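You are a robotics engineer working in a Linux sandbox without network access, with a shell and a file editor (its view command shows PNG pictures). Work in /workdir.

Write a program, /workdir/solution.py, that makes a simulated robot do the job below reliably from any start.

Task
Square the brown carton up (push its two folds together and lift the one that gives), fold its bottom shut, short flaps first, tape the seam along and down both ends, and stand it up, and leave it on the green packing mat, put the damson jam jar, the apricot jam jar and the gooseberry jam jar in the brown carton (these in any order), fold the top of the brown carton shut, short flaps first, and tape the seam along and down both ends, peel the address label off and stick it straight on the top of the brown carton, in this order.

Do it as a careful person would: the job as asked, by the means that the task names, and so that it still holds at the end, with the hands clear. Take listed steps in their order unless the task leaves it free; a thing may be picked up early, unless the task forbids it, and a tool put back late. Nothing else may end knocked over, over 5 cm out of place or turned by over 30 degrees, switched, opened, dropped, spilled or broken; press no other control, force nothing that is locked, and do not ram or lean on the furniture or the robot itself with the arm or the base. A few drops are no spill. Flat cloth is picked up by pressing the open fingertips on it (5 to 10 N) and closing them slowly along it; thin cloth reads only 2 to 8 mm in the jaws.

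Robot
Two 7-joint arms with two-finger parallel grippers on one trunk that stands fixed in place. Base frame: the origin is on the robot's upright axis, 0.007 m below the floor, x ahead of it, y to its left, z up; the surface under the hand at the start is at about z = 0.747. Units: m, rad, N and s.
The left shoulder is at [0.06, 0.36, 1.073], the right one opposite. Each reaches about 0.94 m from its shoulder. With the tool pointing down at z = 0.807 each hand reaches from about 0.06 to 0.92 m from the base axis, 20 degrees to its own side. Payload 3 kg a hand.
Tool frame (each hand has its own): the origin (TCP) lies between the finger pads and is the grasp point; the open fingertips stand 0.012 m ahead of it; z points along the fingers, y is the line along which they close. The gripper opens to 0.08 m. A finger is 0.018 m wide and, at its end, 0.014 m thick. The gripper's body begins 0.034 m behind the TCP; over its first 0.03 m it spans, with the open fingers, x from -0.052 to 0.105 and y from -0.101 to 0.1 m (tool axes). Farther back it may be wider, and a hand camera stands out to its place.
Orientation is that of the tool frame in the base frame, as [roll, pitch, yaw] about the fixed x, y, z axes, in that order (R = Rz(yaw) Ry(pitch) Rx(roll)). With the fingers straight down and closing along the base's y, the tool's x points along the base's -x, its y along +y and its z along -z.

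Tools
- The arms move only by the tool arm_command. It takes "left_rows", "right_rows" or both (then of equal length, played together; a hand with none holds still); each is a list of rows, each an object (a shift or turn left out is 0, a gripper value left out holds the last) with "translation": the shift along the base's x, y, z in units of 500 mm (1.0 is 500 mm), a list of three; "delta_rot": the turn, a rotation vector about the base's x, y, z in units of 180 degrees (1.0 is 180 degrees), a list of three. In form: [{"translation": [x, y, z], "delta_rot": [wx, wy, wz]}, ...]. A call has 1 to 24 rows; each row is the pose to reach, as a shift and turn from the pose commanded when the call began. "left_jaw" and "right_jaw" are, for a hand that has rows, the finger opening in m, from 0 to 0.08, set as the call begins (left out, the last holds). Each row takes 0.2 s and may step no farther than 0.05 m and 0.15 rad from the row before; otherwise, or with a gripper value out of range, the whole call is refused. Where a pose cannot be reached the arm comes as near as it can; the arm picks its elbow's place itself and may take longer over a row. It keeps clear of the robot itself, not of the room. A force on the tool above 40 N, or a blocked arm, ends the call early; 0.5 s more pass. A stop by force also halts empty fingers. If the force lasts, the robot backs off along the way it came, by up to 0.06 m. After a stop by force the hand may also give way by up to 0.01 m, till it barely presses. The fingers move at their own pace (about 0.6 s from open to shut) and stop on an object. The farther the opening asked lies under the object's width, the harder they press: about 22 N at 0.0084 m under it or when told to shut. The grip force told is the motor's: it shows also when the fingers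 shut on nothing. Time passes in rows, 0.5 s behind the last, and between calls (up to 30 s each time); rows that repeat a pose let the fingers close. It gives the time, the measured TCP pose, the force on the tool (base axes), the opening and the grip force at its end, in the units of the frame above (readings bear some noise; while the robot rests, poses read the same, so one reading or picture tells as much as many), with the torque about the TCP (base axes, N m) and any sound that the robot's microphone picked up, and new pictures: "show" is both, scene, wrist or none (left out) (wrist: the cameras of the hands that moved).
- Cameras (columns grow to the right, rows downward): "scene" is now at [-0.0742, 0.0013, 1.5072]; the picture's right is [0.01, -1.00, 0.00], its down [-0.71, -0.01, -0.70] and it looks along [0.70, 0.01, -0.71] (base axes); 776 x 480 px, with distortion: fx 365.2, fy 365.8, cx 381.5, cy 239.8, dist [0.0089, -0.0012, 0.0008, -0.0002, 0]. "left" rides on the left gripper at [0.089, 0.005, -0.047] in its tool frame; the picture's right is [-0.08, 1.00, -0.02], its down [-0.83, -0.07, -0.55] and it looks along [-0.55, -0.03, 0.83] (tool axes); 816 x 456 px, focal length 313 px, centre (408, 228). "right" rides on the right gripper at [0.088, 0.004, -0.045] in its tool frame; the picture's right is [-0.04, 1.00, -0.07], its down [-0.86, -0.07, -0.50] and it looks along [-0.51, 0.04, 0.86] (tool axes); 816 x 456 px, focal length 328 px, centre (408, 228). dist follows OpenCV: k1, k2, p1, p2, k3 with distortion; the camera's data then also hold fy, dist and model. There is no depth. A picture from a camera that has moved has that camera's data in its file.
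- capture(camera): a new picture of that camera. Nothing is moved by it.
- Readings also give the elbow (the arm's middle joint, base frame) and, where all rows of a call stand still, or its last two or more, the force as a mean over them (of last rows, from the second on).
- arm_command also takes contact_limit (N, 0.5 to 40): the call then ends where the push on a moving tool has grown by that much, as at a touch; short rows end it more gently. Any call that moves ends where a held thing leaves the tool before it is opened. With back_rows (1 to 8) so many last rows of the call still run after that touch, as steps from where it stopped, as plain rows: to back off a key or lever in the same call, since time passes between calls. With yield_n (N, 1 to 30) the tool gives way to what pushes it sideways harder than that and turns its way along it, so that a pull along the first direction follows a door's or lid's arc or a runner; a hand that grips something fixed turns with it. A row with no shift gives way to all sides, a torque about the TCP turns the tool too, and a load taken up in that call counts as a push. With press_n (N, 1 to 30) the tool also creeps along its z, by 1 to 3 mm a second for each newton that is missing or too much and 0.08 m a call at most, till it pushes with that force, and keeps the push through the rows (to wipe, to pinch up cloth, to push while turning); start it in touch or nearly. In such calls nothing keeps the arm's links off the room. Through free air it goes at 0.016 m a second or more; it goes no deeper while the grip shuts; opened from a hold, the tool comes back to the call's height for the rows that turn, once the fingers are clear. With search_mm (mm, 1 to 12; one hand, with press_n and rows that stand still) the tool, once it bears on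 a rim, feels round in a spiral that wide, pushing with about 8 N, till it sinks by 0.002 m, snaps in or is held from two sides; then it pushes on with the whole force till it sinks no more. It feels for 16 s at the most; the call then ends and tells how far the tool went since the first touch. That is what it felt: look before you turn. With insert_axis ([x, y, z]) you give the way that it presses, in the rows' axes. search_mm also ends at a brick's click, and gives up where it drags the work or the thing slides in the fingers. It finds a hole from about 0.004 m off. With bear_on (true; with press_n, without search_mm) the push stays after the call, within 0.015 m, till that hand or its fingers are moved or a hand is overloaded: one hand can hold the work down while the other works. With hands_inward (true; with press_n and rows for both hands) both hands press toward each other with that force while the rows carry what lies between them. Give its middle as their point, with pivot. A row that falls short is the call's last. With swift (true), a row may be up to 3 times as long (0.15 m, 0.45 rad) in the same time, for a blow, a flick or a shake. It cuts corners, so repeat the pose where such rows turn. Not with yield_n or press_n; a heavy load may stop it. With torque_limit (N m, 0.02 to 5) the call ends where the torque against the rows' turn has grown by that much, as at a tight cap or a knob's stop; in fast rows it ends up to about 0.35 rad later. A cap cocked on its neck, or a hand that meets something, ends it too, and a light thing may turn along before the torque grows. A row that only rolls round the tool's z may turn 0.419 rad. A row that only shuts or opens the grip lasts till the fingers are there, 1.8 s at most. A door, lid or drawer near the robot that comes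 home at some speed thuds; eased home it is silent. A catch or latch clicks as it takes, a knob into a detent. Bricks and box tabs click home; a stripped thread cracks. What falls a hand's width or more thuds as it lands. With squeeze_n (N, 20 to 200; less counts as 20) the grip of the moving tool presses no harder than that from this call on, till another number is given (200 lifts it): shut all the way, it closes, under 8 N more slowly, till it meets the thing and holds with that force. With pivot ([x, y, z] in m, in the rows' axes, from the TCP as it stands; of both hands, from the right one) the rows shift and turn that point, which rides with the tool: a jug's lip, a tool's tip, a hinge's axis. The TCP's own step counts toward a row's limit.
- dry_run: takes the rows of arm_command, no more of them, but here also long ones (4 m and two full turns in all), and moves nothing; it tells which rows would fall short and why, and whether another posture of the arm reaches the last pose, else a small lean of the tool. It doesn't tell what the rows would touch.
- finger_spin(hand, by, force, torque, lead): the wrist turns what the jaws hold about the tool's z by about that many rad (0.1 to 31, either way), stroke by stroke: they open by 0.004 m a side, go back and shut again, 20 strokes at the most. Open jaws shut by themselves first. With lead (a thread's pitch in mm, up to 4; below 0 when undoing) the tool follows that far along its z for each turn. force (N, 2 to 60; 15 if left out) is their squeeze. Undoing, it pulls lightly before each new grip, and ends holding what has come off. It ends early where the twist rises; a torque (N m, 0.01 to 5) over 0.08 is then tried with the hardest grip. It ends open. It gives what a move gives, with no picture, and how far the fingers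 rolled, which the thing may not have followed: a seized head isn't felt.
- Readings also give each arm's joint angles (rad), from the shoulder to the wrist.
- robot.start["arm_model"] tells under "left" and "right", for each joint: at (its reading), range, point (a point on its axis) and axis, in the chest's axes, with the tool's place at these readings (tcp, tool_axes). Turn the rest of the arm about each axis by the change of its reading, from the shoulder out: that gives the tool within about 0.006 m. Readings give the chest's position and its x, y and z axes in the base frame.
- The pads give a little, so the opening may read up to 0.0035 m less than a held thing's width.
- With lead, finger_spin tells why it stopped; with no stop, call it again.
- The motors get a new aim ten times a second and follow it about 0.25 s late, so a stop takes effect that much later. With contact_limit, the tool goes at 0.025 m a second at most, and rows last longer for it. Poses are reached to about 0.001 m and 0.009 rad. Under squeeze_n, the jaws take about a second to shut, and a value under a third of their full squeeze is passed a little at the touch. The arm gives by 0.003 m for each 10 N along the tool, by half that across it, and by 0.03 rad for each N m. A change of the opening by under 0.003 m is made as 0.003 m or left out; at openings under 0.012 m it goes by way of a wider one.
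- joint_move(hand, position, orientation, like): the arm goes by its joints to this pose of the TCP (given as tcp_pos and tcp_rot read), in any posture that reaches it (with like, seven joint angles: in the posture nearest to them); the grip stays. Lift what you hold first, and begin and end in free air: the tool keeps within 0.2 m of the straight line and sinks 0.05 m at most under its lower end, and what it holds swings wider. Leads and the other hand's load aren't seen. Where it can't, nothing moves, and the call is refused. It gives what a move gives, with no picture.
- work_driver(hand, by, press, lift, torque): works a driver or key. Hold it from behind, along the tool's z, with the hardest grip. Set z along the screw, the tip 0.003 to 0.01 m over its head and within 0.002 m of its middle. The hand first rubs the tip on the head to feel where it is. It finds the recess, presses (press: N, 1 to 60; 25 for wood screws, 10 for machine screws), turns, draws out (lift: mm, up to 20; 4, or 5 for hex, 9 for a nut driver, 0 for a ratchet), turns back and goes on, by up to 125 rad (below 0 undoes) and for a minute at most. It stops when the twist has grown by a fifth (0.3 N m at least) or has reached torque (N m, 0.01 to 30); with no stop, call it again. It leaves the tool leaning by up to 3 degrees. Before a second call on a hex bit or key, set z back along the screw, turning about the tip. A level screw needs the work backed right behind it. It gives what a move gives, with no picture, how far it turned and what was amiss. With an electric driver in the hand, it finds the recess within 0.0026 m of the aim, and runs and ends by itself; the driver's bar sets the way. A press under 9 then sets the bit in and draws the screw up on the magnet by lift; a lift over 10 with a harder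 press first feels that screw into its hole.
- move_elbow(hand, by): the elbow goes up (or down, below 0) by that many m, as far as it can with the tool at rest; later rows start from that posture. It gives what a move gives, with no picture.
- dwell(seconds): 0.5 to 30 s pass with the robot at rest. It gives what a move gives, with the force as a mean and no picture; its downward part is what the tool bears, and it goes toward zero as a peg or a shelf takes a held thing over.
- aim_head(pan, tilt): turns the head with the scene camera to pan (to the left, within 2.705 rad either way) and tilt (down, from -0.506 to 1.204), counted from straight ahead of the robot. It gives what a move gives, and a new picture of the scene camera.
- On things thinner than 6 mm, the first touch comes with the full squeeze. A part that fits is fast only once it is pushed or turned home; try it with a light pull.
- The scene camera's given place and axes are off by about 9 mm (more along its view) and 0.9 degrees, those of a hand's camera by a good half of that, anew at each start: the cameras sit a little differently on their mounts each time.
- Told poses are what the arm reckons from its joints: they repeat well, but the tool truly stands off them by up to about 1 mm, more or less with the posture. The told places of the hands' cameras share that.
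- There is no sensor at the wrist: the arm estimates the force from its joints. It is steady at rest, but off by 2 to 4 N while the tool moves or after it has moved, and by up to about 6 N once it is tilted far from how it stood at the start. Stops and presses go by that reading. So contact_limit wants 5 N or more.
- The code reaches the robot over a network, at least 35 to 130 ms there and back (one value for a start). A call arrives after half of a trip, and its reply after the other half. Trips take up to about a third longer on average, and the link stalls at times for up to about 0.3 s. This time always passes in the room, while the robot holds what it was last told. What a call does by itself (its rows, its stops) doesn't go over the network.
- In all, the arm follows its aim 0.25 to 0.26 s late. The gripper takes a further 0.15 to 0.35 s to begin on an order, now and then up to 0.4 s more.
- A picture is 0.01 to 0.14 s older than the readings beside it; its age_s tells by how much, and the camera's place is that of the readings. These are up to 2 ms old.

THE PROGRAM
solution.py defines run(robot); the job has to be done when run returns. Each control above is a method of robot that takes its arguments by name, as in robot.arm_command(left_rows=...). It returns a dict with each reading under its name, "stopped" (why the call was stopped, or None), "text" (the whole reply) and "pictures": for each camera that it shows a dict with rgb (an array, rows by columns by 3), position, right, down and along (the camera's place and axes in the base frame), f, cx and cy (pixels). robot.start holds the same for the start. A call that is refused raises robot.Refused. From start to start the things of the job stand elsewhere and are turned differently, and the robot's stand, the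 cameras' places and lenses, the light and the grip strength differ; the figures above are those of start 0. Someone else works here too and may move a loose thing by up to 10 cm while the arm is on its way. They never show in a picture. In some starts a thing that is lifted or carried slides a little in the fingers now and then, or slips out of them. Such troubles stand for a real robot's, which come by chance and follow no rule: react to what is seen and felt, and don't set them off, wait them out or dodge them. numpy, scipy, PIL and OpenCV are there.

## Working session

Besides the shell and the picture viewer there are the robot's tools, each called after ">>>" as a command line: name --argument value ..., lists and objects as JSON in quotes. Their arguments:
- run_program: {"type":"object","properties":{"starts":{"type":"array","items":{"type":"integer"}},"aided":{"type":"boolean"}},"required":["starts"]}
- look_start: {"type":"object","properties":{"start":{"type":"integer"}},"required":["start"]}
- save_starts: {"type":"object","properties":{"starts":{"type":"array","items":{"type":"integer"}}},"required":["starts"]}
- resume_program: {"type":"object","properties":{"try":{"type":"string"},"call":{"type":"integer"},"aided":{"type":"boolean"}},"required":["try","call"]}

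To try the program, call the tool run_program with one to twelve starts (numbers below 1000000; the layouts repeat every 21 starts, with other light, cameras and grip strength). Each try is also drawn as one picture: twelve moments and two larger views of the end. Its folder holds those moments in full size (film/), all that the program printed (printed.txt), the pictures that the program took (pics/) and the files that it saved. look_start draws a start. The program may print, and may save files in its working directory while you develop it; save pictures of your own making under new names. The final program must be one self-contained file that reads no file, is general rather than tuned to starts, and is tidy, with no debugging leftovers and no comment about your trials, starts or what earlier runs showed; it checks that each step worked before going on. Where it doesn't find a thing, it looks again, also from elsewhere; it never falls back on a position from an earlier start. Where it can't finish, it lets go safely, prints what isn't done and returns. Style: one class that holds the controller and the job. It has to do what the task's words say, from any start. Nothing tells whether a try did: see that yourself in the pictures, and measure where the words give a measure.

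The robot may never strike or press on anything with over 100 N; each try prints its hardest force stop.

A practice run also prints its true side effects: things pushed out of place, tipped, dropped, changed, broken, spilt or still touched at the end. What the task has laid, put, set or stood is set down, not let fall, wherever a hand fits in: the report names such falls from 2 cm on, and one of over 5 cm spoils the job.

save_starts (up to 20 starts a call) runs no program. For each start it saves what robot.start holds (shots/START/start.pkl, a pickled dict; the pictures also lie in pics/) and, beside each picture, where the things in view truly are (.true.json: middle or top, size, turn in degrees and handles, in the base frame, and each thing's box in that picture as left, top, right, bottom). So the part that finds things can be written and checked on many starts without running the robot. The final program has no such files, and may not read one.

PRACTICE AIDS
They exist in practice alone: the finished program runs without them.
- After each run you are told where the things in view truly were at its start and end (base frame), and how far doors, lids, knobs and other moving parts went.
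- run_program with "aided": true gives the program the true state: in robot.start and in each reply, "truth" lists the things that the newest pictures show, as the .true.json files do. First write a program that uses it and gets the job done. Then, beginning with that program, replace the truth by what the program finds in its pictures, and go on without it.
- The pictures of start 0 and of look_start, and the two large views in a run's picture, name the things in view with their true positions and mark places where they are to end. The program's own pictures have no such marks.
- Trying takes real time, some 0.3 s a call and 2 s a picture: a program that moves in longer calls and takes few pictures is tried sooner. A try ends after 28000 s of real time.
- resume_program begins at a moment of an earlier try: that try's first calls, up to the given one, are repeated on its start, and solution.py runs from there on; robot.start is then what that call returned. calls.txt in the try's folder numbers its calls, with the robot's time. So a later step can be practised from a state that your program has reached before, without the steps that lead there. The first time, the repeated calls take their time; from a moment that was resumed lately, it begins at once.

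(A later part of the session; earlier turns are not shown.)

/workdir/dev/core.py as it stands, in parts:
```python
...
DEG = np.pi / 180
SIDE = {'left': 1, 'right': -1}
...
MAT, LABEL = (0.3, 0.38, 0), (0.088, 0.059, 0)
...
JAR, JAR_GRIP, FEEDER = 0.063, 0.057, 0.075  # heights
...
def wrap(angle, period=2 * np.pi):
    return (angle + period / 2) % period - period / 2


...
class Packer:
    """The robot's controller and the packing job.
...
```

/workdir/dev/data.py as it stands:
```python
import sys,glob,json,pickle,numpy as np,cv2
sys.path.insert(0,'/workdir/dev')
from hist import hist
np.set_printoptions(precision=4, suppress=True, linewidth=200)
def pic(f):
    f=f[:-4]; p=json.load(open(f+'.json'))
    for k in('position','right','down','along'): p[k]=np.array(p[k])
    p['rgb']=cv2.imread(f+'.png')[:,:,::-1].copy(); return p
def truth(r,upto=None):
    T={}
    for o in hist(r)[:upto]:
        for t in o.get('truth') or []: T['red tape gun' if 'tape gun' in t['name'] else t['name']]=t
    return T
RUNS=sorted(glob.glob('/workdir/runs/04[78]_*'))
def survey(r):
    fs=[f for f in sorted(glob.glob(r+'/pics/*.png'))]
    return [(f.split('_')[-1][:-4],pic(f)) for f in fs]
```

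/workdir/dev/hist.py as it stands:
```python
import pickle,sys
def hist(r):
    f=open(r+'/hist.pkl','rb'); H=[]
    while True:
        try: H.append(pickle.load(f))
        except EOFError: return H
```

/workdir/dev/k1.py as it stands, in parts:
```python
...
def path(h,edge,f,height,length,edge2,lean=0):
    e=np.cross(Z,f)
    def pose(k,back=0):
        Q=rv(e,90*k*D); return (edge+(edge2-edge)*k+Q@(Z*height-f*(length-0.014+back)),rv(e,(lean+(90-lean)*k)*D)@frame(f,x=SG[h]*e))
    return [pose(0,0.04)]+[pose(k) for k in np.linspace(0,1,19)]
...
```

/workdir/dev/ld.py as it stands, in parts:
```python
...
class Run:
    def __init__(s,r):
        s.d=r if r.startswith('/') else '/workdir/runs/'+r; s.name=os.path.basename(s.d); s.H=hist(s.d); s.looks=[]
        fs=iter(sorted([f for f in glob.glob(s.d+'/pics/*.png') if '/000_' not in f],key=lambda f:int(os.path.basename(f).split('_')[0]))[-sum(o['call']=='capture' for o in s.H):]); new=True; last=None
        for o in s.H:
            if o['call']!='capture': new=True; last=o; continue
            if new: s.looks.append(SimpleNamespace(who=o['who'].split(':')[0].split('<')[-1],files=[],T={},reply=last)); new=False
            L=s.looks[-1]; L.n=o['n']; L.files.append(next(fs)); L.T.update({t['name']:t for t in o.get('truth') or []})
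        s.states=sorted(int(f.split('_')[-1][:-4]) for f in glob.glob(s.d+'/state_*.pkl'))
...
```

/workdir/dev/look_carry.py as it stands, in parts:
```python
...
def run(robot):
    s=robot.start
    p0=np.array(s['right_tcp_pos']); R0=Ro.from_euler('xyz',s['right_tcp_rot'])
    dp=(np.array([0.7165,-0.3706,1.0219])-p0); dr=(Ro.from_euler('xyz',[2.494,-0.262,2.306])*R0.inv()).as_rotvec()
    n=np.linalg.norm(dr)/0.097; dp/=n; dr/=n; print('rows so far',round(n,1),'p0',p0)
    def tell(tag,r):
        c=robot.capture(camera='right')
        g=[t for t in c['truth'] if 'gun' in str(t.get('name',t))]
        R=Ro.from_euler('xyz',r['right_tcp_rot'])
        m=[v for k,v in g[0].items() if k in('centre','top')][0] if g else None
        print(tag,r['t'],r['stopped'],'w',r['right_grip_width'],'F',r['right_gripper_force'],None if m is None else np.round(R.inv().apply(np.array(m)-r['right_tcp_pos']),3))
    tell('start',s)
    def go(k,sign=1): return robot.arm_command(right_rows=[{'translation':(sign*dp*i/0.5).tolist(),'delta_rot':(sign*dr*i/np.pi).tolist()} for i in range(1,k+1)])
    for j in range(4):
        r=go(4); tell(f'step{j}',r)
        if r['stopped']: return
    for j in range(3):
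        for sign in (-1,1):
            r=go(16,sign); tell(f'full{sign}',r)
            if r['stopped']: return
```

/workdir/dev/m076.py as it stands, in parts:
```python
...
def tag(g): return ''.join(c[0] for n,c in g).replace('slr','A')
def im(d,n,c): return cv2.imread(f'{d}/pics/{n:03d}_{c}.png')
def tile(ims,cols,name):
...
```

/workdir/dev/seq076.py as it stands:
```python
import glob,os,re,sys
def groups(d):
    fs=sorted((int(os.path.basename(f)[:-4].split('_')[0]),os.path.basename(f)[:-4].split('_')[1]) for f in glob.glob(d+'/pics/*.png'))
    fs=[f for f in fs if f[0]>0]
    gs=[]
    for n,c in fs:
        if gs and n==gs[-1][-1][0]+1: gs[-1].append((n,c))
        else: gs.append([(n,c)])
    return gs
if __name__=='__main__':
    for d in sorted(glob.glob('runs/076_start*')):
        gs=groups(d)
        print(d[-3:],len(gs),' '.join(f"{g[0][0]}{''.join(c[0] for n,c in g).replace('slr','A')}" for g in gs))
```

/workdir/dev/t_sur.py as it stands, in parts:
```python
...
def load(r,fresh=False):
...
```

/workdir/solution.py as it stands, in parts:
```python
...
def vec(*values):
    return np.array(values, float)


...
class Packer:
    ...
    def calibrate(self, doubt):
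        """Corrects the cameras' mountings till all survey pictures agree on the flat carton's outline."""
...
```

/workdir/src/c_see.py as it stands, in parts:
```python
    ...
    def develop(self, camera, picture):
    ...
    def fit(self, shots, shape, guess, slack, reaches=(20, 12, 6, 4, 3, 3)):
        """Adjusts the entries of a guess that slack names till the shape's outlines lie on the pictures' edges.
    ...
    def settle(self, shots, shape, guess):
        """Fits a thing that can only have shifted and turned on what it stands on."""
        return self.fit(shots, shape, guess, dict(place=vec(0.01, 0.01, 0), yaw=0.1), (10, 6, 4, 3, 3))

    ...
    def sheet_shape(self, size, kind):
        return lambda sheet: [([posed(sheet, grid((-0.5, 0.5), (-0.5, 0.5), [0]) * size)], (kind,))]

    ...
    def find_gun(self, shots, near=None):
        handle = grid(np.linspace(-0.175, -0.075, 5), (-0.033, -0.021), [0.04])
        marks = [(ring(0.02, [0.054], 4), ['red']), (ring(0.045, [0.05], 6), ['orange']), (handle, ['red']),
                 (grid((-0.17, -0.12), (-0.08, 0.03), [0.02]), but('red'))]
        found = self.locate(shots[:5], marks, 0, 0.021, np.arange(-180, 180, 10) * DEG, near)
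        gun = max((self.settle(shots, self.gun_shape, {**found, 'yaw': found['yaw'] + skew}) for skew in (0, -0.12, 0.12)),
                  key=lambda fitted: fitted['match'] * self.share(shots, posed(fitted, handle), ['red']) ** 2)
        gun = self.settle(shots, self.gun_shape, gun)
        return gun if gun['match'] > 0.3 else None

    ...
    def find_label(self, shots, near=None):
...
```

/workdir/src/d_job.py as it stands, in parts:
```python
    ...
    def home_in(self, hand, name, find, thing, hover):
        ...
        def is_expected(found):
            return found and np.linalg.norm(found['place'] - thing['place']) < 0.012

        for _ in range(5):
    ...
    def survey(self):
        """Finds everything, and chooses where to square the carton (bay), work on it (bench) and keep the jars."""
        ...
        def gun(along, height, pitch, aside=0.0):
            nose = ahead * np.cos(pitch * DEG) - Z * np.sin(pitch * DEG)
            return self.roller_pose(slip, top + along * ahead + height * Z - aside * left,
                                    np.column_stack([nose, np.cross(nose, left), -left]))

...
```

View /workdir/dev/pics/v_164.png

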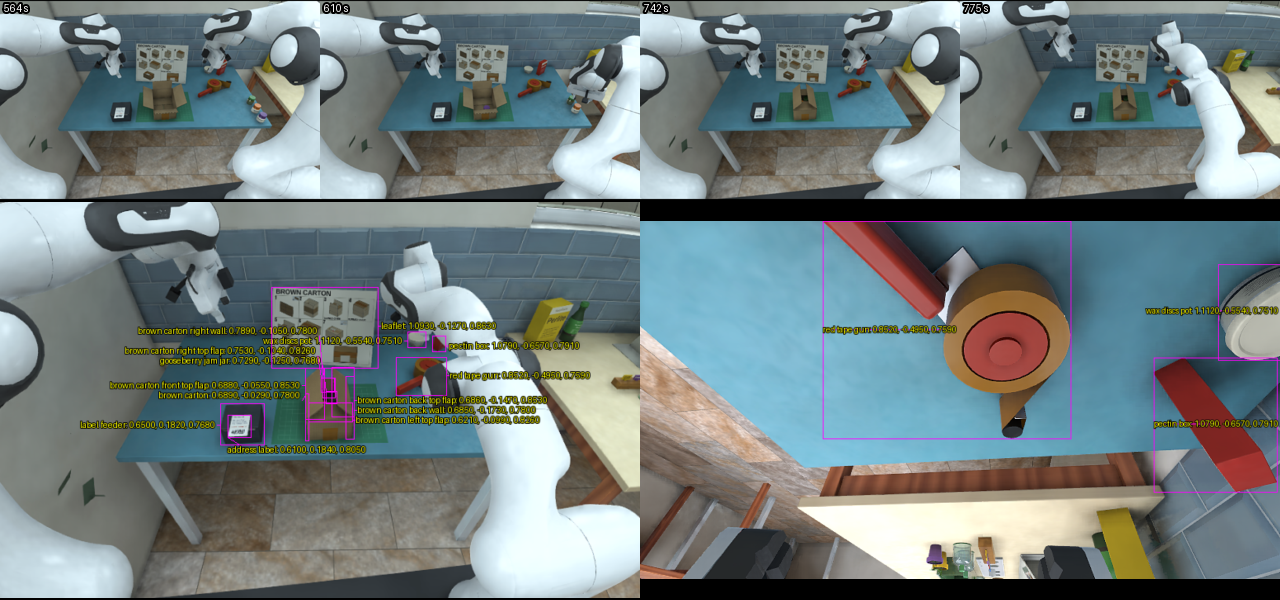

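```bash
cd /workdir; md5sum solution.py dev/final_076.py; ls src dev | tr '\n' ' '; echo; cat dev/ld.py | head -50; sed -n 129,142p solution.py; sed -n 291,322p solution.py; sed -n 346,364p solution.py; sed -n 405,443p solution.py; sed -n 476,506p solution.py; sed -n 642,675p solution.py; sed -n 759,770p solution.py
```

```text
43e566b2c05e0cb643f5a67662389d63  solution.py
43e566b2c05e0cb643f5a67662389d63  dev/final_076.py
dev: __pycache__ _a.py _e.py _t.py a_head0.py b_see0.py build.py c_see_round.py cal.pkl core.py data.py e1.py e2.py e3.py e4.py e5.py e6.py e7.py e8.py e9.py ed.py final_076.py go.sh hist.py k1.py k2.py kin2.py lay.pkl lay.py ld.py lg.sh lib0.py lib1.py look_carry.py look_far.py look_stop.py m076.py m076b.py m076c.py mock.py mont.py mq.py off.py pics plot.py prim.py see.sh seq076.py src_067 src_071 src_074 sum.sh sur t_box.py t_cell.py t_dab.py t_end.py t_flap.py t_gap.py t_gauge.py t_gun.py t_gun2.py t_j2.py t_j3.py t_j4.py t_jar.py t_rect.py t_slip.py t_sur.py t_unm.py track.py v1.py v2.py v3.py v4.py v5.py v6.py v7.py vt.py wrap.py x1.py x2.py x3.py x4.py x_g.py  src: a_head.py b_move.py c_see.py d_job.py 
"""from ld import *: R=Run('049_start8'); R.looks = [(n, who, files, truth)], R.job(n) = Packer with the state before call n, R.shots(look), R.true(look,box)"""
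import sys,os,glob,pickle,time,numpy as np,cv2
sys.path.insert(0,'/workdir/dev')
import data
from hist import hist
exec(''.join(open(f).read() for f in sorted(glob.glob('/workdir/src/*.py'))))
_w=open('/workdir/dev/wrap.py').read(); exec(_w[_w.index('def _pivots'):_w.index('class Tap')])
np.set_printoptions(precision=3,suppress=True,linewidth=200)
class Run:
    def __init__(s,r):
        s.d=r if r.startswith('/') else '/workdir/runs/'+r; s.name=os.path.basename(s.d); s.H=hist(s.d); s.looks=[]
        fs=iter(sorted([f for f in glob.glob(s.d+'/pics/*.png') if '/000_' not in f],key=lambda f:int(os.path.basename(f).split('_')[0]))[-sum(o['call']=='capture' for o in s.H):]); new=True; last=None
        for o in s.H:
            if o['call']!='capture': new=True; last=o; continue
            if new: s.looks.append(SimpleNamespace(who=o['who'].split(':')[0].split('<')[-1],files=[],T={},reply=last)); new=False
            L=s.looks[-1]; L.n=o['n']; L.files.append(next(fs)); L.T.update({t['name']:t for t in o.get('truth') or []})
        s.states=sorted(int(f.split('_')[-1][:-4]) for f in glob.glob(s.d+'/state_*.pkl'))
    def look(s,n): return [L for L in s.looks if L.n>=n][0]
    def job(s,n):
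        J=Packer.__new__(Packer); J.__dict__.update(pickle.load(open(s.d+'/state_%d.pkl'%max(k for k in s.states if k<=n),'rb')))
        if not hasattr(J,'cast'):
            if not hasattr(s,'cast'):
                K=s.job(18) if n!=18 else J
                if n==18: K.cast={c:np.zeros(2) for c in K.trim}; K.balance(sum([s.shots(L,K) for L in s.looks[:4]],[])); s.cast=K.cast
            J.cast=s.cast
        return J
    def shots(s,L,J=None): J=J or s.job(max(L.n,18)); return [J.develop(f.split('_')[-1][:-4],data.pic(f)) for f in L.files]
    def true(s,L,J):
        T=L.T; th=np.pi/2; A=[];B=[]
        for n,f in(('left',lambda a:a),('right',lambda a:a),('back',lambda a:180-a)):
            if 'brown carton %s wall'%n in T: th=f(T['brown carton %s wall'%n]['now'])*DEG
        for k,(p,ax) in _pivots(th).items():
            t=T.get('brown carton '+k+' flap')
            if t:
                for e in(-0.05,0.05): A.append(p+e*ax); B.append(vec(*t['pivot'])+e*vec(*t['axis']))
        if len(A)<6: return None
        A=np.array(A);B=np.array(B); R=Rotation.align_vectors(B-B.mean(0),A-A.mean(0))[0].as_matrix(); o=B.mean(0)-R@A.mean(0)
        st=max(STANCES,key=lambda k:(R@STANCES[k][0].T)[2,2]+0.01*(k==J.box['stance']))
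        c=o+R@(vec(0,-0.0736,0) if st=='lying' else vec(-0.07*np.cos(th),0.07*np.sin(th)-0.07,0))
        fl=[[T.get('brown carton %s %s flap'%(w,e),{}).get('now',np.nan) for w in('front','left','back','right')] for e in('bottom','top')]
        return dict(stance=st,place=c,yaw=Rotation.from_matrix(R@STANCES[st][0].T).as_euler('xyz')[2],angle=th,flaps=np.array(fl)*DEG)
def overlay(J,shots,solids,out='m',scale=0.8,cols=2,zoom=None):
    ims=[]
    for sh in shots:
        im=cv2.resize(np.uint8(sh.rgb[...,::-1].clip(0,255)),None,fx=2,fy=2,interpolation=cv2.INTER_CUBIC)
        for S in solids:
            cv2.polylines(im,[cv2.convexHull(np.int32((J.project(sh,S)+.25)*2))],True,(255,0,255),1)
        if zoom is not None:
            c=J.project(sh,zoom[0])*2; im=cv2.getRectSubPix(im,(2*zoom[1],2*zoom[2]),tuple(map(float,c)))
        ims.append(cv2.resize(im,None,fx=scale/2,fy=scale/2,interpolation=cv2.INTER_AREA))
    def __init__(self, robot):
        self.robot = robot
        self.reply = robot.start
        self.aim = {hand: self.pose(hand) for hand in SIDE}
        self.trim = {camera: np.zeros(6) for camera in ('scene', *SIDE)}
        self.cast = {camera: np.zeros(2) for camera in self.trim}
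        self.table = 0.74
        self.felt = {}
        self.jars, self.spots, self.parked = {}, {}, set()
        self.box = self.mat = self.gun = self.gun_home = self.label = None
        self.overview = self.bay = self.bench = self.shots = None

    # ------------------------------------------------------------------ moving

    def look(self, *cameras):
        self.wait(0.5)
        return [self.develop(name, self.robot.capture(camera=name)['pictures'][name]) for name in cameras]

    def develop(self, camera, picture):
        axes = np.column_stack([picture[name] for name in ('right', 'down', 'along')])
        shot = SimpleNamespace(camera=camera, rgb=cv2.GaussianBlur(np.asarray(picture['rgb'], np.float32), (0, 0), 0.8),
                               place=vec(*picture['position']), axes=Rotation.from_matrix(axes).as_matrix(),
                               focal=vec(picture['f'], picture.get('fy', picture['f'])), dist=picture.get('dist'),
                               centre=vec(picture['cx'], picture['cy']) - 0.5)
        self.sort_colours(shot)
        return shot

    def sort_colours(self, shot):
        """Notes the hue and the kind of colour of each pixel."""
        shot.hue = -np.diff(np.log(shot.rgb + 4)) - np.float32(self.cast[shot.camera])
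        shot.kind = np.int8(np.argmin([((shot.hue - np.float32(hue)) ** 2).sum(-1) for hue in HUES.values()], axis=0))
        light = shot.rgb.max(-1) / np.median(shot.rgb.max(-1))
        for name, least in (('white', 0.8), ('table', 0.55)):
            shot.kind[(shot.kind == KINDS.index(name)) & (light < least)] = KINDS.index('black')
        shot.kind[(shot.kind == KINDS.index('orange')) & (shot.rgb[..., 0] < 90)] = KINDS.index('card')
        shot.kind[[0, -1]] = shot.kind[:, [0, -1]] = KINDS.index('unseen')

    def balance(self, shots):
        """Learns each camera's colour cast from the flat carton."""
        points = self.panels(self.box).mean(1)
        for camera in self.cast:
            hues = [self.sample(shot, shot.hue, points) for shot in shots if shot.camera == camera]
            self.cast[camera] += np.nan_to_num(np.nanmedian(hues, (0, 1)) - HUES['card'])
        for shot in shots:
            self.sort_colours(shot)

    def share(self, shots, points, kinds):
        """The share of the points that the pictures show in these kinds of colour."""
        hits, seen = 0, 0.1
        for shot in shots:
            pixels = self.project(shot, points)
            hits = hits + self.shows(shot, pixels, kinds).mean(-1)
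            seen = seen + self.shows(shot, pixels, but()).mean(-1)
        return hits / np.maximum(seen, len(shots) / 3)

    def agreement(self, shots, marks, places, yaw=0.0):
        """How well all marks (points, kinds of colour) agree with the pictures at each of the places."""
        return np.prod([self.share(shots, places[:, None] + points @ turn(Z, yaw).T, kinds)
                        for points, kinds in marks], axis=0)

    def search(self, shots, marks, places, yaws):
        scores = np.array([self.agreement(shots, marks, places, yaw) for yaw in yaws])
        i, j = np.unravel_index(scores.argmax(), scores.shape)
        return {'place': places[j].copy(), 'yaw': yaws[i], 'score': scores[i, j]}

    def fit(self, shots, shape, guess, slack, reaches=(20, 12, 6, 4, 3, 3)):
        """Adjusts the entries of a guess that slack names till the shape's outlines lie on the pictures' edges.

        The shape maps such a state to (solids, kinds of colour) pairs. The result's 'match' is the share of the
        outline that lies on an edge.
        """
        spread = np.concatenate([np.ravel(value) for value in slack.values()])
        ends = np.cumsum([np.size(value) for value in slack.values()])
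        free = np.eye(len(spread))[spread > 0]

        def state(x):
            changes = np.split(x @ free * spread, ends[:-1])
            return {**guess, **{name: guess[name] + change.reshape(np.shape(guess[name]))
                                for name, change in zip(slack, changes)}}

        def misses(x):
            now = state(x)
            corners = [np.vstack(solids) for solids, _ in shape(now)]
            return np.concatenate([((self.project(shot, blend @ corners[part], now.get(shot.camera)) - spots)
                                    * normals).sum(1) for shot, part, blend, spots, normals, _ in pairs])

        x = np.zeros(len(free))
        for reach in reaches:
            at = state(x)
            pairs = [(shot, part, *self.edges(shot, solids, kinds, reach, at.get(shot.camera)))
                     for part, (solids, kinds) in enumerate(shape(at)) for shot in shots]
            miss = misses(x)
            slope = np.column_stack([(misses(x + 1e-3 * e) - miss) / 1e-3 for e in np.eye(len(x))])
            step = np.zeros(len(x))
            for scale in np.geomspace(reach, reach / 6, 6):
                weight = 1 / (1 + ((miss + slope @ step) / scale) ** 2) / 4
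                step = -np.linalg.solve(slope.T * weight @ slope + np.eye(len(x)), slope.T * weight @ miss + x)
            x = x + step
        return {**state(x), 'match': (abs(misses(x)) < 1.2).sum() / max(sum(pair[-1] for pair in pairs), 1)}

    def settle(self, shots, shape, guess):
        """Fits a thing that can only have shifted and turned on what it stands on."""
        return self.fit(shots, shape, guess, dict(place=vec(0.01, 0.01, 0), yaw=0.1), (10, 6, 4, 3, 3))

    def table_top(self, step, height=0.0, near=None, span=0.13):
        """Places over the table: all that are within reach, or those around a given one."""
        if near is None:
            return grid(np.arange(0.45, 1.0, step), np.arange(-0.85, 0.65, step), [self.table + height])
        offsets = np.arange(-span, span + step / 2, step)
        return grid(near[0] + offsets, near[1] + offsets, [self.table + height])

    def locate(self, shots, marks, height, step, yaws=(0,), near=None, avoid=()):
        """A coarse search for marks, and a finer one around its result."""
        places = self.table_top(step, height, near)
        if self.mat:
            places = places[clearance(places, self.mat, TABLE) < 0]
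        for thing in avoid:
            places = places[np.linalg.norm(places - thing['place'], axis=1) > 0.05]
        found = self.search(shots, marks, places, yaws)
        yaws = found['yaw'] + np.ptp(yaws) / len(yaws) * np.linspace(-0.8, 0.8, min(len(yaws), 5))
        return self.search(shots, marks, self.table_top(step / 3, height, found['place'], step), yaws)

    def calibrate(self, doubt):
        """Corrects the cameras' mountings till all survey pictures agree on the flat carton's outline."""
        shots, box = self.overview
        mounting = vec(0.003, 0.003, 0.009, 0.006, 0.006, 0.006)
        guess = {**box, **self.trim, 'place': vec(*box['place'][:2], self.table)}
        slack = dict(place=vec(0.02, 0.02, doubt), yaw=0.1, scene=2 * mounting, left=mounting, right=mounting)
        box = self.fit(shots, self.carton_shape, guess, slack, (24, 16, 10, 6, 4, 3, 3))
        trim = {camera: box.pop(camera) for camera in self.trim}
        if box['match'] < 0.45:
            return None
        self.overview, self.trim, self.table = (shots, box), trim, box['place'][2]
        return box

    def find_label(self, shots, near=None):
        rim = grid((-0.01, 0.03, 0.06, 0.09), (-0.045, 0.045), [0])
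        marks = [(patch(0.07, 0.044, 3), ['white']), (np.vstack([rim, 0.06 * X, 0.09 * X]), ['black']),
                 (border(0.2, 0.2) + 0.04 * X, but('black'))]
        slack, likely = dict(place=vec(0.01, 0.01, 0.001), yaw=0.1), []
        for _ in range(3):
            found = self.locate(shots, marks, FEEDER, 0.021, np.arange(-90, 91, 15) * DEG, near, likely)
            likely.append(self.fit(shots, self.sheet_shape(LABEL, 'white'), found, slack, (10, 6, 4, 3, 3)))
        label = max(likely, key=lambda fitted: fitted['match'])
        return label if label['match'] > 0.45 else None

    # ------------------------------------------------------------------ keeping track

    def tour(self, aside=0.0):
        """Pictures of the whole table, with the hands' cameras turned every way."""
        def pose(hand, x, y, z, bearing, tilt):
            return vec(x - aside, SIDE[hand] * (y + aside), z + aside), leaning(heading(SIDE[hand] * bearing * DEG), tilt)

        for hand in SIDE:
            self.swing(hand, pose(hand, 0.5, 0.42, 1.1, 180, 10))
        shots = self.look('scene', *SIDE)
        for view in ((0.56, 0.19, 1.03, 165, 0), (0.68, 0.24, 1.03, 30, -15), (0.64, 0.24, 1.08, 90, 15)):
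            self.move_both(pose, view, jaw=0.08)
            shots += self.look(*SIDE)
        return shots

    def seek(self, name, find, shots=None):
        """Finds a thing in the given pictures, or else in new ones from elsewhere."""
        found = find(shots) if shots else None
        for aside in (0.0, 0.04, 0.08):
            found = found or find(self.tour(aside))
        if not found:
            raise RuntimeError(f'the {name} is not to be found')
        return found
    def survey(self):
        """Finds everything, and chooses where to square the carton (bay), work on it (bench) and keep the jars."""
        self.box = self.seek('carton', self.find_flat_carton)
        shots = self.overview[0]
        self.balance(shots)
        self.mat = self.seek('mat', self.find_mat, shots)
        self.gun = self.seek('tape gun', self.find_gun, shots)
        self.label = self.seek('label', self.find_label, shots)
        for kind, name in LIDS.items():
            self.jars[kind] = self.seek(name + ' jar', partial(self.find_jar, kind=kind), shots)
        self.plan(shots)
```

View /workdir/runs/086_start164/pics/487_right.png

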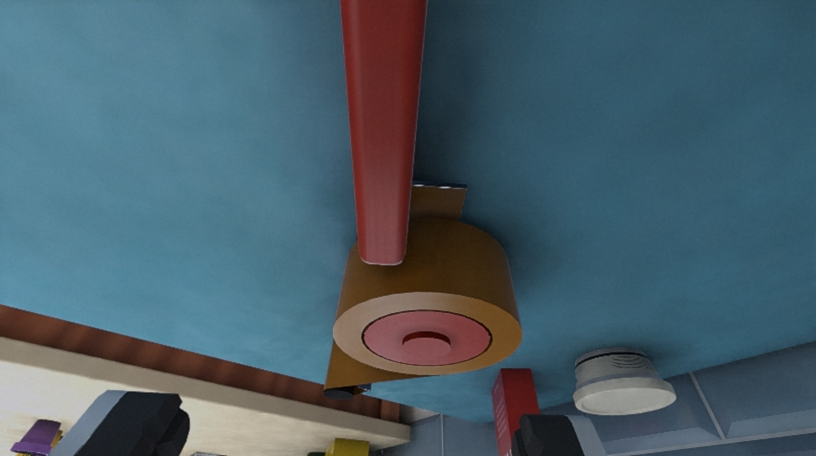

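```bash
cd /workdir/dev; export OMP_NUM_THREADS=1 OPENBLAS_NUM_THREADS=1; nproc; cat > fin.py <<'EOF'
"""Offline state for final-build runs (no logs): J,gs=job(dir); shots(J,dir,group)"""
from ld import *
from seq076 import groups
def tag(g): return ''.join(c[0] for n,c in g).replace('slr','A')
def shots(J,d,g): return [J.develop(c,data.pic(f'{d}/pics/{n:03d}_{c}.png')) for n,c in g]
def job(d):
    gs=groups(d); J=Packer.__new__(Packer); p='/workdir/dev/sur/fin_'+os.path.basename(d)+'.pkl'
    if os.path.exists(p): J.__dict__.update(pickle.load(open(p,'rb'))); return J,gs
    z={h+k:[0,0,0] for h in SIDE for k in('_tcp_pos','_tcp_rot')}
    J.__init__(SimpleNamespace(start=z)); S=shots(J,d,sum(gs,[])[:9]); J.tour=lambda aside=0:S
    J.survey(); del J.tour; J.overview=None; pickle.dump(J.__dict__,open(p,'wb')); return J,gs
RUNS=sorted(glob.glob('/workdir/runs/076_*')+glob.glob('/workdir/runs/086_*'))
EOF
cat > t_fin.py <<'EOF'
from fin import *
from multiprocessing import Pool
def one(d):
    cv2.setNumThreads(1)
    J,gs=job(d); t=[tag(g) for g in gs]; out=d[-3:]+' gun %.0f m%.2f:'%(J.gun['yaw']/DEG,J.gun['match'])
    for i in [i for i,x in enumerate(t) if x=='rs' and (i+1==len(t) or t[i+1]=='sl')]:
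        g=J.find_gun(shots(J,d,gs[i]),J.gun['place'])
        out+=' None' if not g else ' [%.0fmm %+.0fdeg m%.2f s%.2f]'%(1e3*np.linalg.norm(g['place']-J.gun['place']),wrap(g['yaw']-J.gun['yaw'])/DEG,g['match'],g['score'])
    out+=' label m%.2f:'%J.label['match']
    for i in [i for i,x in enumerate(t) if x=='ls']:
        g=J.find_label(shots(J,d,gs[i]),J.label['place'])
        out+=' None' if not g else ' [%.0fmm %+.0fdeg m%.2f s%.2f]'%(1e3*np.linalg.norm(g['place']-J.label['place']),wrap(g['yaw']-J.label['yaw'])/DEG,g['match'],g['score'])
    return out
if __name__=='__main__':
    for o in Pool(4).map(one,RUNS): print(o)
EOF
time python3 t_fin.py 2>&1 | tail -30
```

```text
1
142 gun -14 m0.70: [1mm +0deg m0.58 s0.38] [2mm +0deg m0.59 s0.33] label m0.73: [1mm -0deg m0.46 s0.43]
143 gun -63 m0.69: [2mm +0deg m0.57 s0.15] [0mm -0deg m0.57 s0.20] label m0.81: [1mm -0deg m0.85 s0.49]
144 gun -23 m0.70: [1mm +0deg m0.57 s0.35] [1mm +1deg m0.57 s0.30] label m0.81: [1mm -1deg m0.83 s0.47]
145 gun 33 m0.74: [1mm +0deg m0.64 s0.75] [1mm +0deg m0.65 s0.75] label m0.94: [1mm -0deg m0.79 s0.43]
146 gun -32 m0.72: [1mm +0deg m0.50 s0.17] [1mm +0deg m0.55 s0.19] label m0.95: [1mm -0deg m0.82 s0.36]
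148 gun -38 m0.69: [0mm +0deg m0.50 s0.25] [1mm +0deg m0.56 s0.23] label m0.95: [1mm -0deg m0.83 s0.58]
154 gun 56 m0.66: [2mm +0deg m0.65 s0.63] [3mm +0deg m0.66 s0.58] label m0.81: [2mm -1deg m0.83 s0.56]
157 gun 36 m0.67: [4mm +0deg m0.60 s0.53] [4mm -0deg m0.64 s0.57] label m0.92: [1mm -0deg m0.83 s0.54]
158 gun -1 m0.76: [2mm +0deg m0.57 s0.51] [1mm -0deg m0.60 s0.46] label m0.94: [2mm -0deg m0.78 s0.52]
160 gun 62 m0.71: [3mm +0deg m0.65 s0.63] [3mm +0deg m0.66 s0.66] label m0.80: [1mm -0deg m0.79 s0.55]
161 gun 3 m0.77: [3mm -0deg m0.60 s0.51] [2mm -0deg m0.59 s0.51] label m0.92: [1mm -0deg m0.81 s0.53]
162 gun 4 m0.79: [1mm +0deg m0.57 s0.68] [3mm +0deg m0.57 s0.67] label m0.97: [2mm -0deg m0.84 s0.42]
147 gun -13 m0.71: [2mm +0deg m0.55 s0.41] [1mm +0deg m0.59 s0.47] label m0.94: [2mm -0deg m0.87 s0.62]
149 gun -5 m0.70: [2mm -0deg m0.51 s0.39] [44mm -5deg m0.58 s0.35] label m0.89: None
150 gun 49 m0.72: [2mm +0deg m0.60 s0.67] [2mm +0deg m0.59 s0.67] label m0.95: [1mm -0deg m0.84 s0.38]
151 gun -49 m0.68: [0mm +0deg m0.41 s0.13] [1mm +0deg m0.42 s0.16] label m0.95: [1mm -0deg m0.83 s0.48]
152 gun 25 m0.72: [2mm +0deg m0.61 s0.62] [2mm +0deg m0.61 s0.69] label m0.84: [2mm -1deg m0.74 s0.51]
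153 gun 40 m0.72: [1mm +0deg m0.55 s0.54] [2mm +0deg m0.60 s0.60] label m0.95: [1mm -0deg m0.81 s0.46]
155 gun 6 m0.75: [2mm -0deg m0.45 s0.41] [2mm -0deg m0.45 s0.40] label m0.94: [1mm -0deg m0.83 s0.42]
156 gun 58 m0.71: [1mm +0deg m0.64 s0.82] [2mm +0deg m0.65 s0.69] label m0.96: [1mm +0deg m0.91 s0.60] [1mm +0deg m0.93 s0.60]
159 gun 1 m0.70: [2mm -0deg m0.54 s0.60] [1mm -0deg m0.55 s0.68] label m0.85: [1mm +0deg m0.91 s0.38]
164 gun -62 m0.56: [1mm +0deg m0.54 s0.14] [1mm +0deg m0.53 s0.14] label m0.69:
real	2m10.610s
user	4m15.295s
sys	0m2.393s
```

```bash
cd /workdir/dev; export OMP_NUM_THREADS=1 OPENBLAS_NUM_THREADS=1; cat > t_fin2.py <<'EOF'
"""Gun and label finders at the hover, with the expected place and the table height jittered."""
from fin import *
from multiprocessing import Pool
N=int(sys.argv[1])
def one(d):
    cv2.setNumThreads(1); rng=np.random.default_rng(1)
    J,gs=job(d); t=[tag(g) for g in gs]; T=J.table; out=d[-3:]
    for name,find,idx in (('gun',J.find_gun,[i for i,x in enumerate(t) if x=='rs' and (i+1==len(t) or t[i+1]=='sl')]),('label',J.find_label,[i for i,x in enumerate(t) if x=='ls'][:1])):
        true=getattr(J,name); bad=[]; ms=[]
        for i in idx:
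            if d[-3:]=='149' and name=='gun' and i==idx[-1]: continue
            S=shots(J,d,gs[i])
            for k in range(N):
                dz=rng.normal()*0.001; J.table=T+dz
                e={**true,'place':true['place']+vec(*rng.normal(size=2)*0.0015,dz),'yaw':true['yaw']+rng.normal()*0.015}; setattr(J,name,e)
                g=find(S,e['place'])
                if not g: bad.append('None'); continue
                dp,dy=1e3*np.linalg.norm(g['place']-true['place']),wrap(g['yaw']-true['yaw'])/DEG
                if dp>7 or abs(dy)>3: bad.append('%.0fmm/%+.0f/m%.2f'%(dp,dy,g['match']))
                else: ms.append(g['match'])
        out+=' %s min m %.2f bad %s'%(name,min(ms+[9]),bad)
    return out
if __name__=='__main__':
    for o in Pool(3).map(one,[d for d in RUNS if len(sys.argv)<3 or d[-3:] in sys.argv[2:]],1): print(o)
EOF
time python3 t_fin2.py 12 164 151 143 146 149 159 142 2>&1 | tail -30; sed -n 1321,1366p ../solution.py
```

```text
142 gun min m 0.46 bad [] label min m 0.46 bad ['None']
143 gun min m 0.47 bad [] label min m 0.80 bad []
146 gun min m 0.40 bad [] label min m 0.77 bad ['None', 'None', 'None', 'None', 'None']
149 gun min m 0.43 bad [] label min m 0.82 bad ['None', 'None']
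151 gun min m 0.39 bad [] label min m 0.79 bad []
159 gun min m 0.46 bad [] label min m 0.87 bad ['None', 'None', 'None', 'None', 'None', 'None']
164 gun min m 0.41 bad [] label min m 9.00 bad []
    def peel_label(self):
        def hover(label):
            self.swing('left', self.label_pose(label, -0.06, 0.13, 35))
            self.move('left', self.label_pose(label, -0.05, 0.08, 40), jaw=0.04)

        self.label = self.home_in('left', 'label', self.find_label, self.label, hover)
        pose = partial(self.label_pose, self.label)
        self.move('left', pose(-0.07, 0.02, 30), step=0.02)
        self.move('left', pose(-0.055, 0.007, 30), pose(-0.0275, 0.004, 30), step=0.008)
        self.grip('left', 0.012)
        self.grip('left', 0, squeeze=20)
        self.move('left', pose(-0.008, 0.1, 30), step=0.003)

    def lay_label(self):
        """Lays the label's free end on the carton, where the right hand holds it while the left comes off its glue."""
        ahead, left = self.ahead_and_left()
        spot = {**self.box, 'place': posed(self.box, vec(-0.036, 0.035, LID))}
        pose = partial(self.label_pose, spot, slope=35)
        pin = tip(posed(spot, 0.034 * X), leaning(unit(ahead - left), 22, 2 * ahead - left))
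        way = [moved(pin, shift) for shift in (0.17 * Z - 0.26 * left, 0.04 * Z + 0.01 * ahead - 0.12 * left, 0.025 * Z)]
        self.grip('left', 0, squeeze=20)
        self.move('left', moved(self.aim['left'], 0.04 * Z), pose(-0.017, 0.11), pose(-0.017, 0.055),
                  step=0.015, swivel=0.07)
        self.move('left', pose(-0.017, 0.042), pose(-0.025, 0.022), step=0.004)
        self.move('right', *way, jaw=0)
        self.move('right', moved(pin, 0.009 * Z), step=0.006)
        self.touch('right', 0.016)
        self.grip('left', 0.012)
        self.move('left', pose(-0.055, 0.032), step=0.003)
        self.move('right', *way[::-1], step=0.025)
        self.move('left', pose(-0.06, 0.16), step=0.02)

    def find_stuck_label(self):
        marks = [(patch(0.07, 0.044, 3), ['white']), (border(0.11, 0.08), but('white'))]
        found = self.locate(self.shots, marks, 2 * LID, 0.012, np.arange(-90, 90, 12) * DEG, self.box['place'])
        label = self.settle(self.shots, self.sheet_shape(LABEL, 'white'), found)
        return label if label['match'] > 0.4 else None

    def press_label(self, label):
        axes = leaning(self.ahead_and_left()[1], 20)
        self.move('left', tip(label['place'] + 0.03 * Z, axes), jaw=0)
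        for spot in posed(label, grid((0, 0.028, -0.028), (0, 0.018, -0.018), [0])):
            self.move('left', moved(self.aim['left'], 0.012 * Z), tip(spot + 0.007 * Z, axes), tip(spot - 0.003 * Z, axes),
                      step=0.01, softly=True)
        self.shift('left', 0.15 * Z)

real	0m20.643s
user	0m38.703s
sys	0m0.487s
```

```bash
cd /workdir/dev; export OMP_NUM_THREADS=1 OPENBLAS_NUM_THREADS=1; sed -n 908,917p ../solution.py; cat > /tmp/r164.py <<'EOF'
import sys; sys.path.insert(0,'/workdir/dev')
from fin import *
d='/workdir/runs/086_start164'; gs=groups(d); t=[tag(g) for g in gs]
J=Packer(SimpleNamespace(start={h+k:[0,0,0] for h in SIDE for k in('_tcp_pos','_tcp_rot')})); S=shots(J,d,sum(gs,[])[:9]); J.tour=lambda aside=0:S
J.survey(); print('survey table',J.table); ov,tr=J.overview,J.trim
A,B=[shots(J,d,gs[i]) for i,x in enumerate(t) if x=='rs' and (i+1==len(t) or t[i+1]=='sl')]
for T in np.arange(0.727,0.7335,0.0005):
    J.overview,J.trim,J.table=ov,tr,T; J.calibrate(0.0003)
    a=J.find_gun(A,J.gun['place']); b=J.find_gun(B,a['place'])
    print('%.4f'%T,*['None' if not g else '[%.0fmm %+.0f m%.2f s%.2f]'%(1e3*np.linalg.norm(g['place']-J.gun['place']),wrap(g['yaw']-J.gun['yaw'])/DEG,g['match'],g['score']) for g in (a,b)])
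EOF
python3 /tmp/r164.py 2>&1 | tail -16
```

```text
    def feel_table(self):
        """Touches the table beside both folds, and tunes the cameras to the height found."""
        felt = {}
        for hand, across in (('right', -0.255), ('left', 0.115)):
            self.move(hand, self.fold_pose(hand, across, 0.007, 0))
            felt[hand] = self.table + 0.007 - self.touch(hand, 0.02)
        self.felt, self.table = felt, np.mean(list(felt.values()))
        self.calibrate(0.0004)
        self.box = self.expect('lying', self.box['place'], self.box['yaw'])

survey table 0.7304317376660219
0.7270 [3mm +0 m0.49 s0.13] [4mm +0 m0.50 s0.14]
0.7275 [3mm +0 m0.49 s0.13] [3mm +0 m0.51 s0.14]
0.7280 [2mm +0 m0.52 s0.13] [3mm +0 m0.53 s0.14]
0.7285 [2mm +0 m0.53 s0.13] [2mm +0 m0.54 s0.14]
0.7290 [2mm +0 m0.54 s0.13] [2mm +0 m0.55 s0.14]
0.7295 [2mm -0 m0.56 s0.14] [2mm -153 m0.37 s0.07]
0.7300 [2mm -0 m0.57 s0.14] [2mm -153 m0.37 s0.07]
0.7305 [2mm -0 m0.56 s0.14] [2mm +0 m0.58 s0.14]
0.7310 [2mm -0 m0.57 s0.14] [2mm +0 m0.57 s0.14]
0.7315 [3mm -0 m0.57 s0.14] [2mm -0 m0.57 s0.14]
0.7320 [3mm -0 m0.56 s0.14] [3mm -0 m0.57 s0.14]
0.7325 [4mm -0 m0.55 s0.14] [3mm -0 m0.56 s0.14]
0.7330 [4mm -0 m0.55 s0.14] [4mm -0 m0.56 s0.14]
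0.7335 [4mm -0 m0.55 s0.14] [4mm -0 m0.56 s0.14]
```

```bash
cd /workdir/dev; export OMP_NUM_THREADS=1 OPENBLAS_NUM_THREADS=1; cp -r ../src src_076; python3 - <<'EOF'
import glob
def rep(a,b):
    hits=[f for f in glob.glob('/workdir/src/*.py') if a in open(f).read()]
    assert len(hits)==1,(a,hits); s=open(hits[0]).read(); assert s.count(a)==1; open(hits[0],'w').write(s.replace(a,b))
rep("""        gun = max((self.settle(shots, self.gun_shape, {**found, 'yaw': found['yaw'] + skew}) for skew in (0, -0.12, 0.12)),
""","""        guesses = [{**found, 'yaw': found['yaw'] + skew} for skew in (0, -0.12, 0.12)] + [self.gun]
        gun = max((self.settle(shots, self.gun_shape, guess) for guess in guesses if guess),
""")
rep("""        label = max(likely, key=lambda fitted: fitted['match'])
        return label if label['match'] > 0.45 else None
""","""        if self.label:
            last_seen = {**self.label, 'place': vec(*self.label['place'][:2], self.table + FEEDER)}
            likely.append(self.fit(shots, self.sheet_shape(LABEL, 'white'), last_seen, slack, (10, 6, 4, 3, 3)))
        label = max(likely, key=lambda fitted: fitted['match'])
        return label if label['match'] > 0.45 else None
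""")
rep("""            return found and np.linalg.norm(found['place'] - thing['place']) < 0.012
""","""            return (found and np.linalg.norm(found['place'] - thing['place']) < 0.012
                    and abs(wrap(found.get('yaw', 0) - thing.get('yaw', 0))) < 10 * DEG)
""")
EOF
sed -n '/def find_jar/,/def find_label/p' ../src/c_see.py; python3 /tmp/r164.py 2>&1 | sed -n '6,9p'; python3 t_fin2.py 8 2>&1 | tail -22
cat > /tmp/empty.py <<'EOF'
import sys; sys.path.insert(0,'/workdir/dev')
from fin import *
o=[]
for d in RUNS[:-1]:
    J,gs=job(d); l=J.find_label(shots(J,d,gs[-1]),J.label['place'])
    g=[g for g in gs if tag(g)=='sl'][0]; k=J.find_gun(shots(J,d,g),J.gun['place'])
    o.append(d[-3:]+':'+('-' if not l else 'L%.2f'%l['match'])+('-' if not k else 'G%.2f/%.0fmm'%(k['match'],1e3*np.linalg.norm(k['place']-J.gun['place']))))
print('found where the thing is gone:',*o)
EOF
python3 /tmp/empty.py 2>&1 | tail -2
```

```text
    def find_jar(self, shots, kind, near=None):
        """The middle of the top of the lid of this colour. Glare may whiten the top, but not the lid's side."""
        def lid(colours, jar):
            return [([jar['place'] + ring(0.0215, (0, -jar['skirt']))], colours)]

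        def refine(place):
            slack = dict(place=vec(0.01, 0.01, 0.002), skirt=0.01)
            guess = {'place': vec(*place[:2], self.table + JAR), 'skirt': 0.016}
            rough = self.fit(shots, partial(lid, kinds), guess, slack, (8, 5, 3, 2))
            jar = self.fit(shots, partial(lid, []), rough, slack, (8, 5, 3, 2))
            agreement = self.agreement(shots, marks, jar['place'][None])[0]
            return {**jar, 'score': agreement * rough['match'] * jar['match'] ** 2}

        kinds = self.lid_colours(kind)
        marks = [(ring(0.0195, [-0.005, -0.013], 12), kinds), (ring(0.014, [0], 6), but('table', 'black')),
                 (ring(0.038, [0], 12), but(*kinds, 'red'))]
        likely = []
        for _ in range(4):
            likely.append(refine(self.locate(shots, marks, JAR, 0.009, near=near, avoid=likely)['place']))
        jar = max(likely if near is None else [*likely, refine(near)], key=lambda jar: jar['score'])
        is_expected = near is not None and np.linalg.norm(jar['place'] - near) < 0.012
        return jar if jar['score'] > (0.015 if is_expected else 0.035) else None

    def find_label(self, shots, near=None):
0.7290 [2mm -0 m0.56 s0.59] [2mm -0 m0.58 s0.59]
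0.7295 [2mm -0 m0.57 s0.59] [2mm -0 m0.58 s0.59]
0.7300 [2mm -0 m0.57 s0.14] [2mm +0 m0.58 s0.59]
0.7305 [2mm -0 m0.56 s0.14] [2mm +0 m0.58 s0.14]
142 gun min m 0.46 bad [] label min m 0.46 bad []
143 gun min m 0.47 bad [] label min m 0.83 bad []
144 gun min m 0.44 bad [] label min m 0.77 bad []
145 gun min m 0.58 bad [] label min m 0.75 bad []
146 gun min m 0.40 bad [] label min m 0.81 bad []
148 gun min m 0.43 bad [] label min m 0.79 bad []
154 gun min m 0.51 bad [] label min m 0.81 bad []
157 gun min m 0.51 bad [] label min m 0.72 bad []
158 gun min m 0.44 bad [] label min m 0.78 bad []
160 gun min m 0.57 bad [] label min m 0.79 bad []
161 gun min m 0.51 bad [] label min m 0.80 bad []
162 gun min m 0.45 bad [] label min m 0.83 bad []
147 gun min m 0.45 bad [] label min m 0.85 bad []
149 gun min m 0.45 bad [] label min m 0.83 bad []
150 gun min m 0.47 bad [] label min m 0.83 bad []
151 gun min m 0.39 bad [] label min m 0.72 bad []
152 gun min m 0.54 bad [] label min m 0.71 bad []
153 gun min m 0.47 bad [] label min m 0.80 bad []
155 gun min m 0.36 bad [] label min m 0.76 bad []
156 gun min m 0.53 bad [] label min m 0.91 bad []
159 gun min m 0.46 bad [] label min m 0.91 bad []
164 gun min m 0.41 bad [] label min m 9.00 bad []
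found where the thing is gone: 142:-- 143:-- 144:-- 145:-- 146:-- 148:-- 154:-- 157:-- 158:-- 160:-- 161:-- 162:-- 147:-- 149:-- 150:-- 151:-- 152:-- 153:-- 155:-- 156:-- 159:--
```

```bash
cd /workdir; python3 - <<'EOF'
def rd(p): return [(float(l.split()[1]),l.split(None,3)[3].strip()) for l in open(p)]
def show(s,lo,hi):
    a=rd(f'/workdir/runs/086_start{s}/calls.txt'); print(s,' '.join(f"{i+1}:{a[i][1][0]}{a[i][0]-a[i-1][0]:.1f}" for i in range(lo,hi)))
show(151,90,150); show(156,90,135); show(156,503,524); show(150,500,514)
EOF
sed -n 879,907p solution.py; sed -n 918,950p solution.py; sed -n 1309,1320p solution.py
```

```text
151 91:a0.8 92:a0.8 93:a0.8 94:a0.8 95:a0.8 96:a0.8 97:a0.8 98:a1.0 99:a0.9 100:a0.8 101:a0.8 102:a0.8 103:a0.8 104:a0.8 105:a0.8 106:a1.9 107:a1.2 108:a4.4 109:a1.6 110:a4.4 111:j1.9 112:j1.7 113:a1.2 114:d1.1 115:c0.1 116:c0.2 117:c0.3 118:a2.3 119:d1.1 120:c0.1 121:a2.0 122:a1.8 123:a5.4 124:a5.1 125:a3.1 126:a4.8 127:d8.6 128:a2.6 129:j6.9 130:j1.8 131:a1.2 132:d1.1 133:c0.2 134:c0.2 135:c0.3 136:j4.9 137:a2.0 138:d1.1 139:c0.1 140:a1.4 141:a1.2 142:a5.5 143:a1.2 144:a2.1 145:j4.4 146:j2.6 147:a1.4 148:d1.1 149:c0.1 150:c0.2
156 91:a0.9 92:a0.8 93:a0.9 94:a0.8 95:a0.9 96:a0.8 97:a0.8 98:a0.9 99:a1.0 100:a0.8 101:a0.9 102:a0.8 103:a0.8 104:a0.9 105:a0.9 106:a0.8 107:a2.7 108:a5.5 109:a5.0 110:a2.6 111:a4.9 112:d8.7 113:a2.6 114:j1.4 115:j2.1 116:a1.3 117:d1.1 118:c0.2 119:c0.3 120:c0.3 121:j5.1 122:a2.0 123:d1.1 124:c0.2 125:a1.4 126:a1.5 127:a5.4 128:a1.3 129:a2.2 130:j1.4 131:j1.9 132:a1.4 133:d1.2 134:c0.1 135:c0.3
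156 504:c0.3 505:j3.6 506:a1.0 507:d1.2 508:c0.1 509:c0.3 510:a1.7 511:a2.0 512:a1.3 513:a1.5 514:a2.1 515:a3.6 516:a0.9 517:a1.2 518:j3.1 519:j0.9 520:a1.7 521:d1.1 522:c0.2 523:c0.2 524:c0.3
150 501:j4.3 502:a0.9 503:d1.1 504:c0.0 505:c0.2 506:a1.6 507:a2.0 508:a1.2 509:a1.3 510:a5.4 511:a2.3 512:a0.8 513:a5.5 514:a1.9
    def push_square(self):
        """Pushes the two folds together, lifts the right one and bends it past square, for it springs back."""
        start = max(self.box['angle'] / DEG, 2) if self.box['angle'] > 5 * DEG else 2

        def pose(hand, angle, gap=0.0, above=0.0):
            eased = min(1, angle / 34)
            slide = np.diff(np.interp((start, angle), (25, 70), (0, -0.04)))[0]
            if hand == 'left':
                across = 0.0927 + 0.006 * eased + np.interp(angle, (68, 84, 92), (0, 0.012, 0.026))
                return self.fold_pose(hand, across + slide + gap, 0.0025 + 0.005 * eased + above, 7.5 + 10.5 * eased)
            across = -0.092 - 0.007 * eased - WIDTH * np.cos(angle * DEG)
            height = 0.0045 + WIDTH * np.sin(angle * DEG) - 0.005 * eased + np.interp(angle, (100, 135), (0, 0.002))
            return self.fold_pose(hand, across + slide - gap, height + above, 4)

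        self.move_both(pose, (start, 0.018, 0.11), jaw=0.05)
        self.check_unmoved()
        self.move_both(pose, (start, 0.018, 0.005), step=0.02)
        if not self.felt and start == 2:
            self.feel_table()
        self.move_both(pose, (start, 0.014), (start,), step=0.004)
        self.move_both(pose, *[(angle,) for angle in np.linspace(start, max(start, 92), 46)])
        left = self.ahead_and_left()[1]
        self.shift('left', 0.01 * left, 0.02 * left + 0.1 * Z, 0.17 * left + 0.2 * Z)
        self.move('right', *[pose('right', angle) for angle in range(94, 135, 2)])
        self.wait(8)
        self.move('right', *[pose('right', angle, 0, 0.002) for angle in range(130, 99, -5)], pose('right', 96, 0, 0.012),
                  pose('right', 92, 0, 0.08))
        self.box = {**self.box, 'angle': np.pi / 2, 'place': self.box['place'] - 0.04 * (start < 45) * left}

    def square_up(self):
        self.achieve(self.push_square, lambda: self.box['angle'] > 80 * DEG, tries=4, loose='angle')
        self.require(self.box['angle'] > 70 * DEG, 'the carton will not open')

    def tip_up(self, stance, yaw):
        """Takes the lying carton by its upper near flap and tips it up over its far edge onto the bench."""
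        ahead, left = self.ahead_and_left()
        corners = (self.panels(self.box) - vec(0, 0, self.table)) @ turn(Z, self.box['yaw'])
        depth = STANCES[stance][1]
        middle = corners[::3].mean((0, 1))
        height = corners[::3].mean(1)[:, 2].max()
        length = depth + 0.056 + (SHORT_RIM if self.box['stance'] == 'on end' else LONG_RIM)
        edge = ahead * (middle[0] + depth) + left * middle[1] + self.table * Z
        x, y, _ = self.bench['place']
        goal = vec(min(x, 0.66 - 0.3 * y * (stance == 'upright')), y, self.table)
        reach = edge - length * ahead - SHOULDER
        skew = np.clip(np.arctan2(reach[1], reach[0]) - 30 * DEG - wrap(self.box['yaw']), -0.3, 0.15)

        def pose(share, back=0.0):
            tilt = turn(Z, wrap(self.box['yaw']) * (1 - share)) @ turn(Y, share * np.pi / 2)
            pivot = edge + share * (goal - height / 2 * X - edge)
            return pivot + tilt @ vec(-length - back, 0, height), tilt @ frame(heading(skew), -Y)

        self.swing('right', moved(pose(0, 0.03), (0.33 - height) * Z))
        self.move('right', pose(0, 0.045), jaw=0.04, step=0.03)
        self.check_unmoved()
        self.move('right', pose(0), step=0.015)
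        self.grasp('right', 0.0015, 0.008)
        self.move('right', *[pose(share) for share in np.linspace(0.125, 1, 8)], step=0.015, swivel=0.07)
        self.box = self.expect(stance, goal, yaw)
        self.grip('right', 0.04)
        self.shift('right', 0.04 * Z, vec(-0.06, -0.04, 0.09), step=0.02)

    def label_pose(self, thing, along, height, slope):
        """The fingertips, one above the other, sloping down along a label's length.

        The wrist cannot bend straight up from the forearm, so the fingers point a little to one side of it.
        """
        reach = self.label['place'] - SHOULDER * (1, -1, 1)
        off = wrap(self.label['yaw'] - np.arctan2(reach[1], reach[0]))
        side = 1 if off > -8 * DEG else -1
        fingers = heading(thing['yaw']) * np.cos(slope * DEG) - Z * np.sin(slope * DEG)
        axes = frame(fingers, heading(thing['yaw'] + side * np.pi / 2)) @ turn(Y, max(22 * DEG - side * off, 0))
        return tip(posed(thing, vec(along, 0, height)), axes)
```

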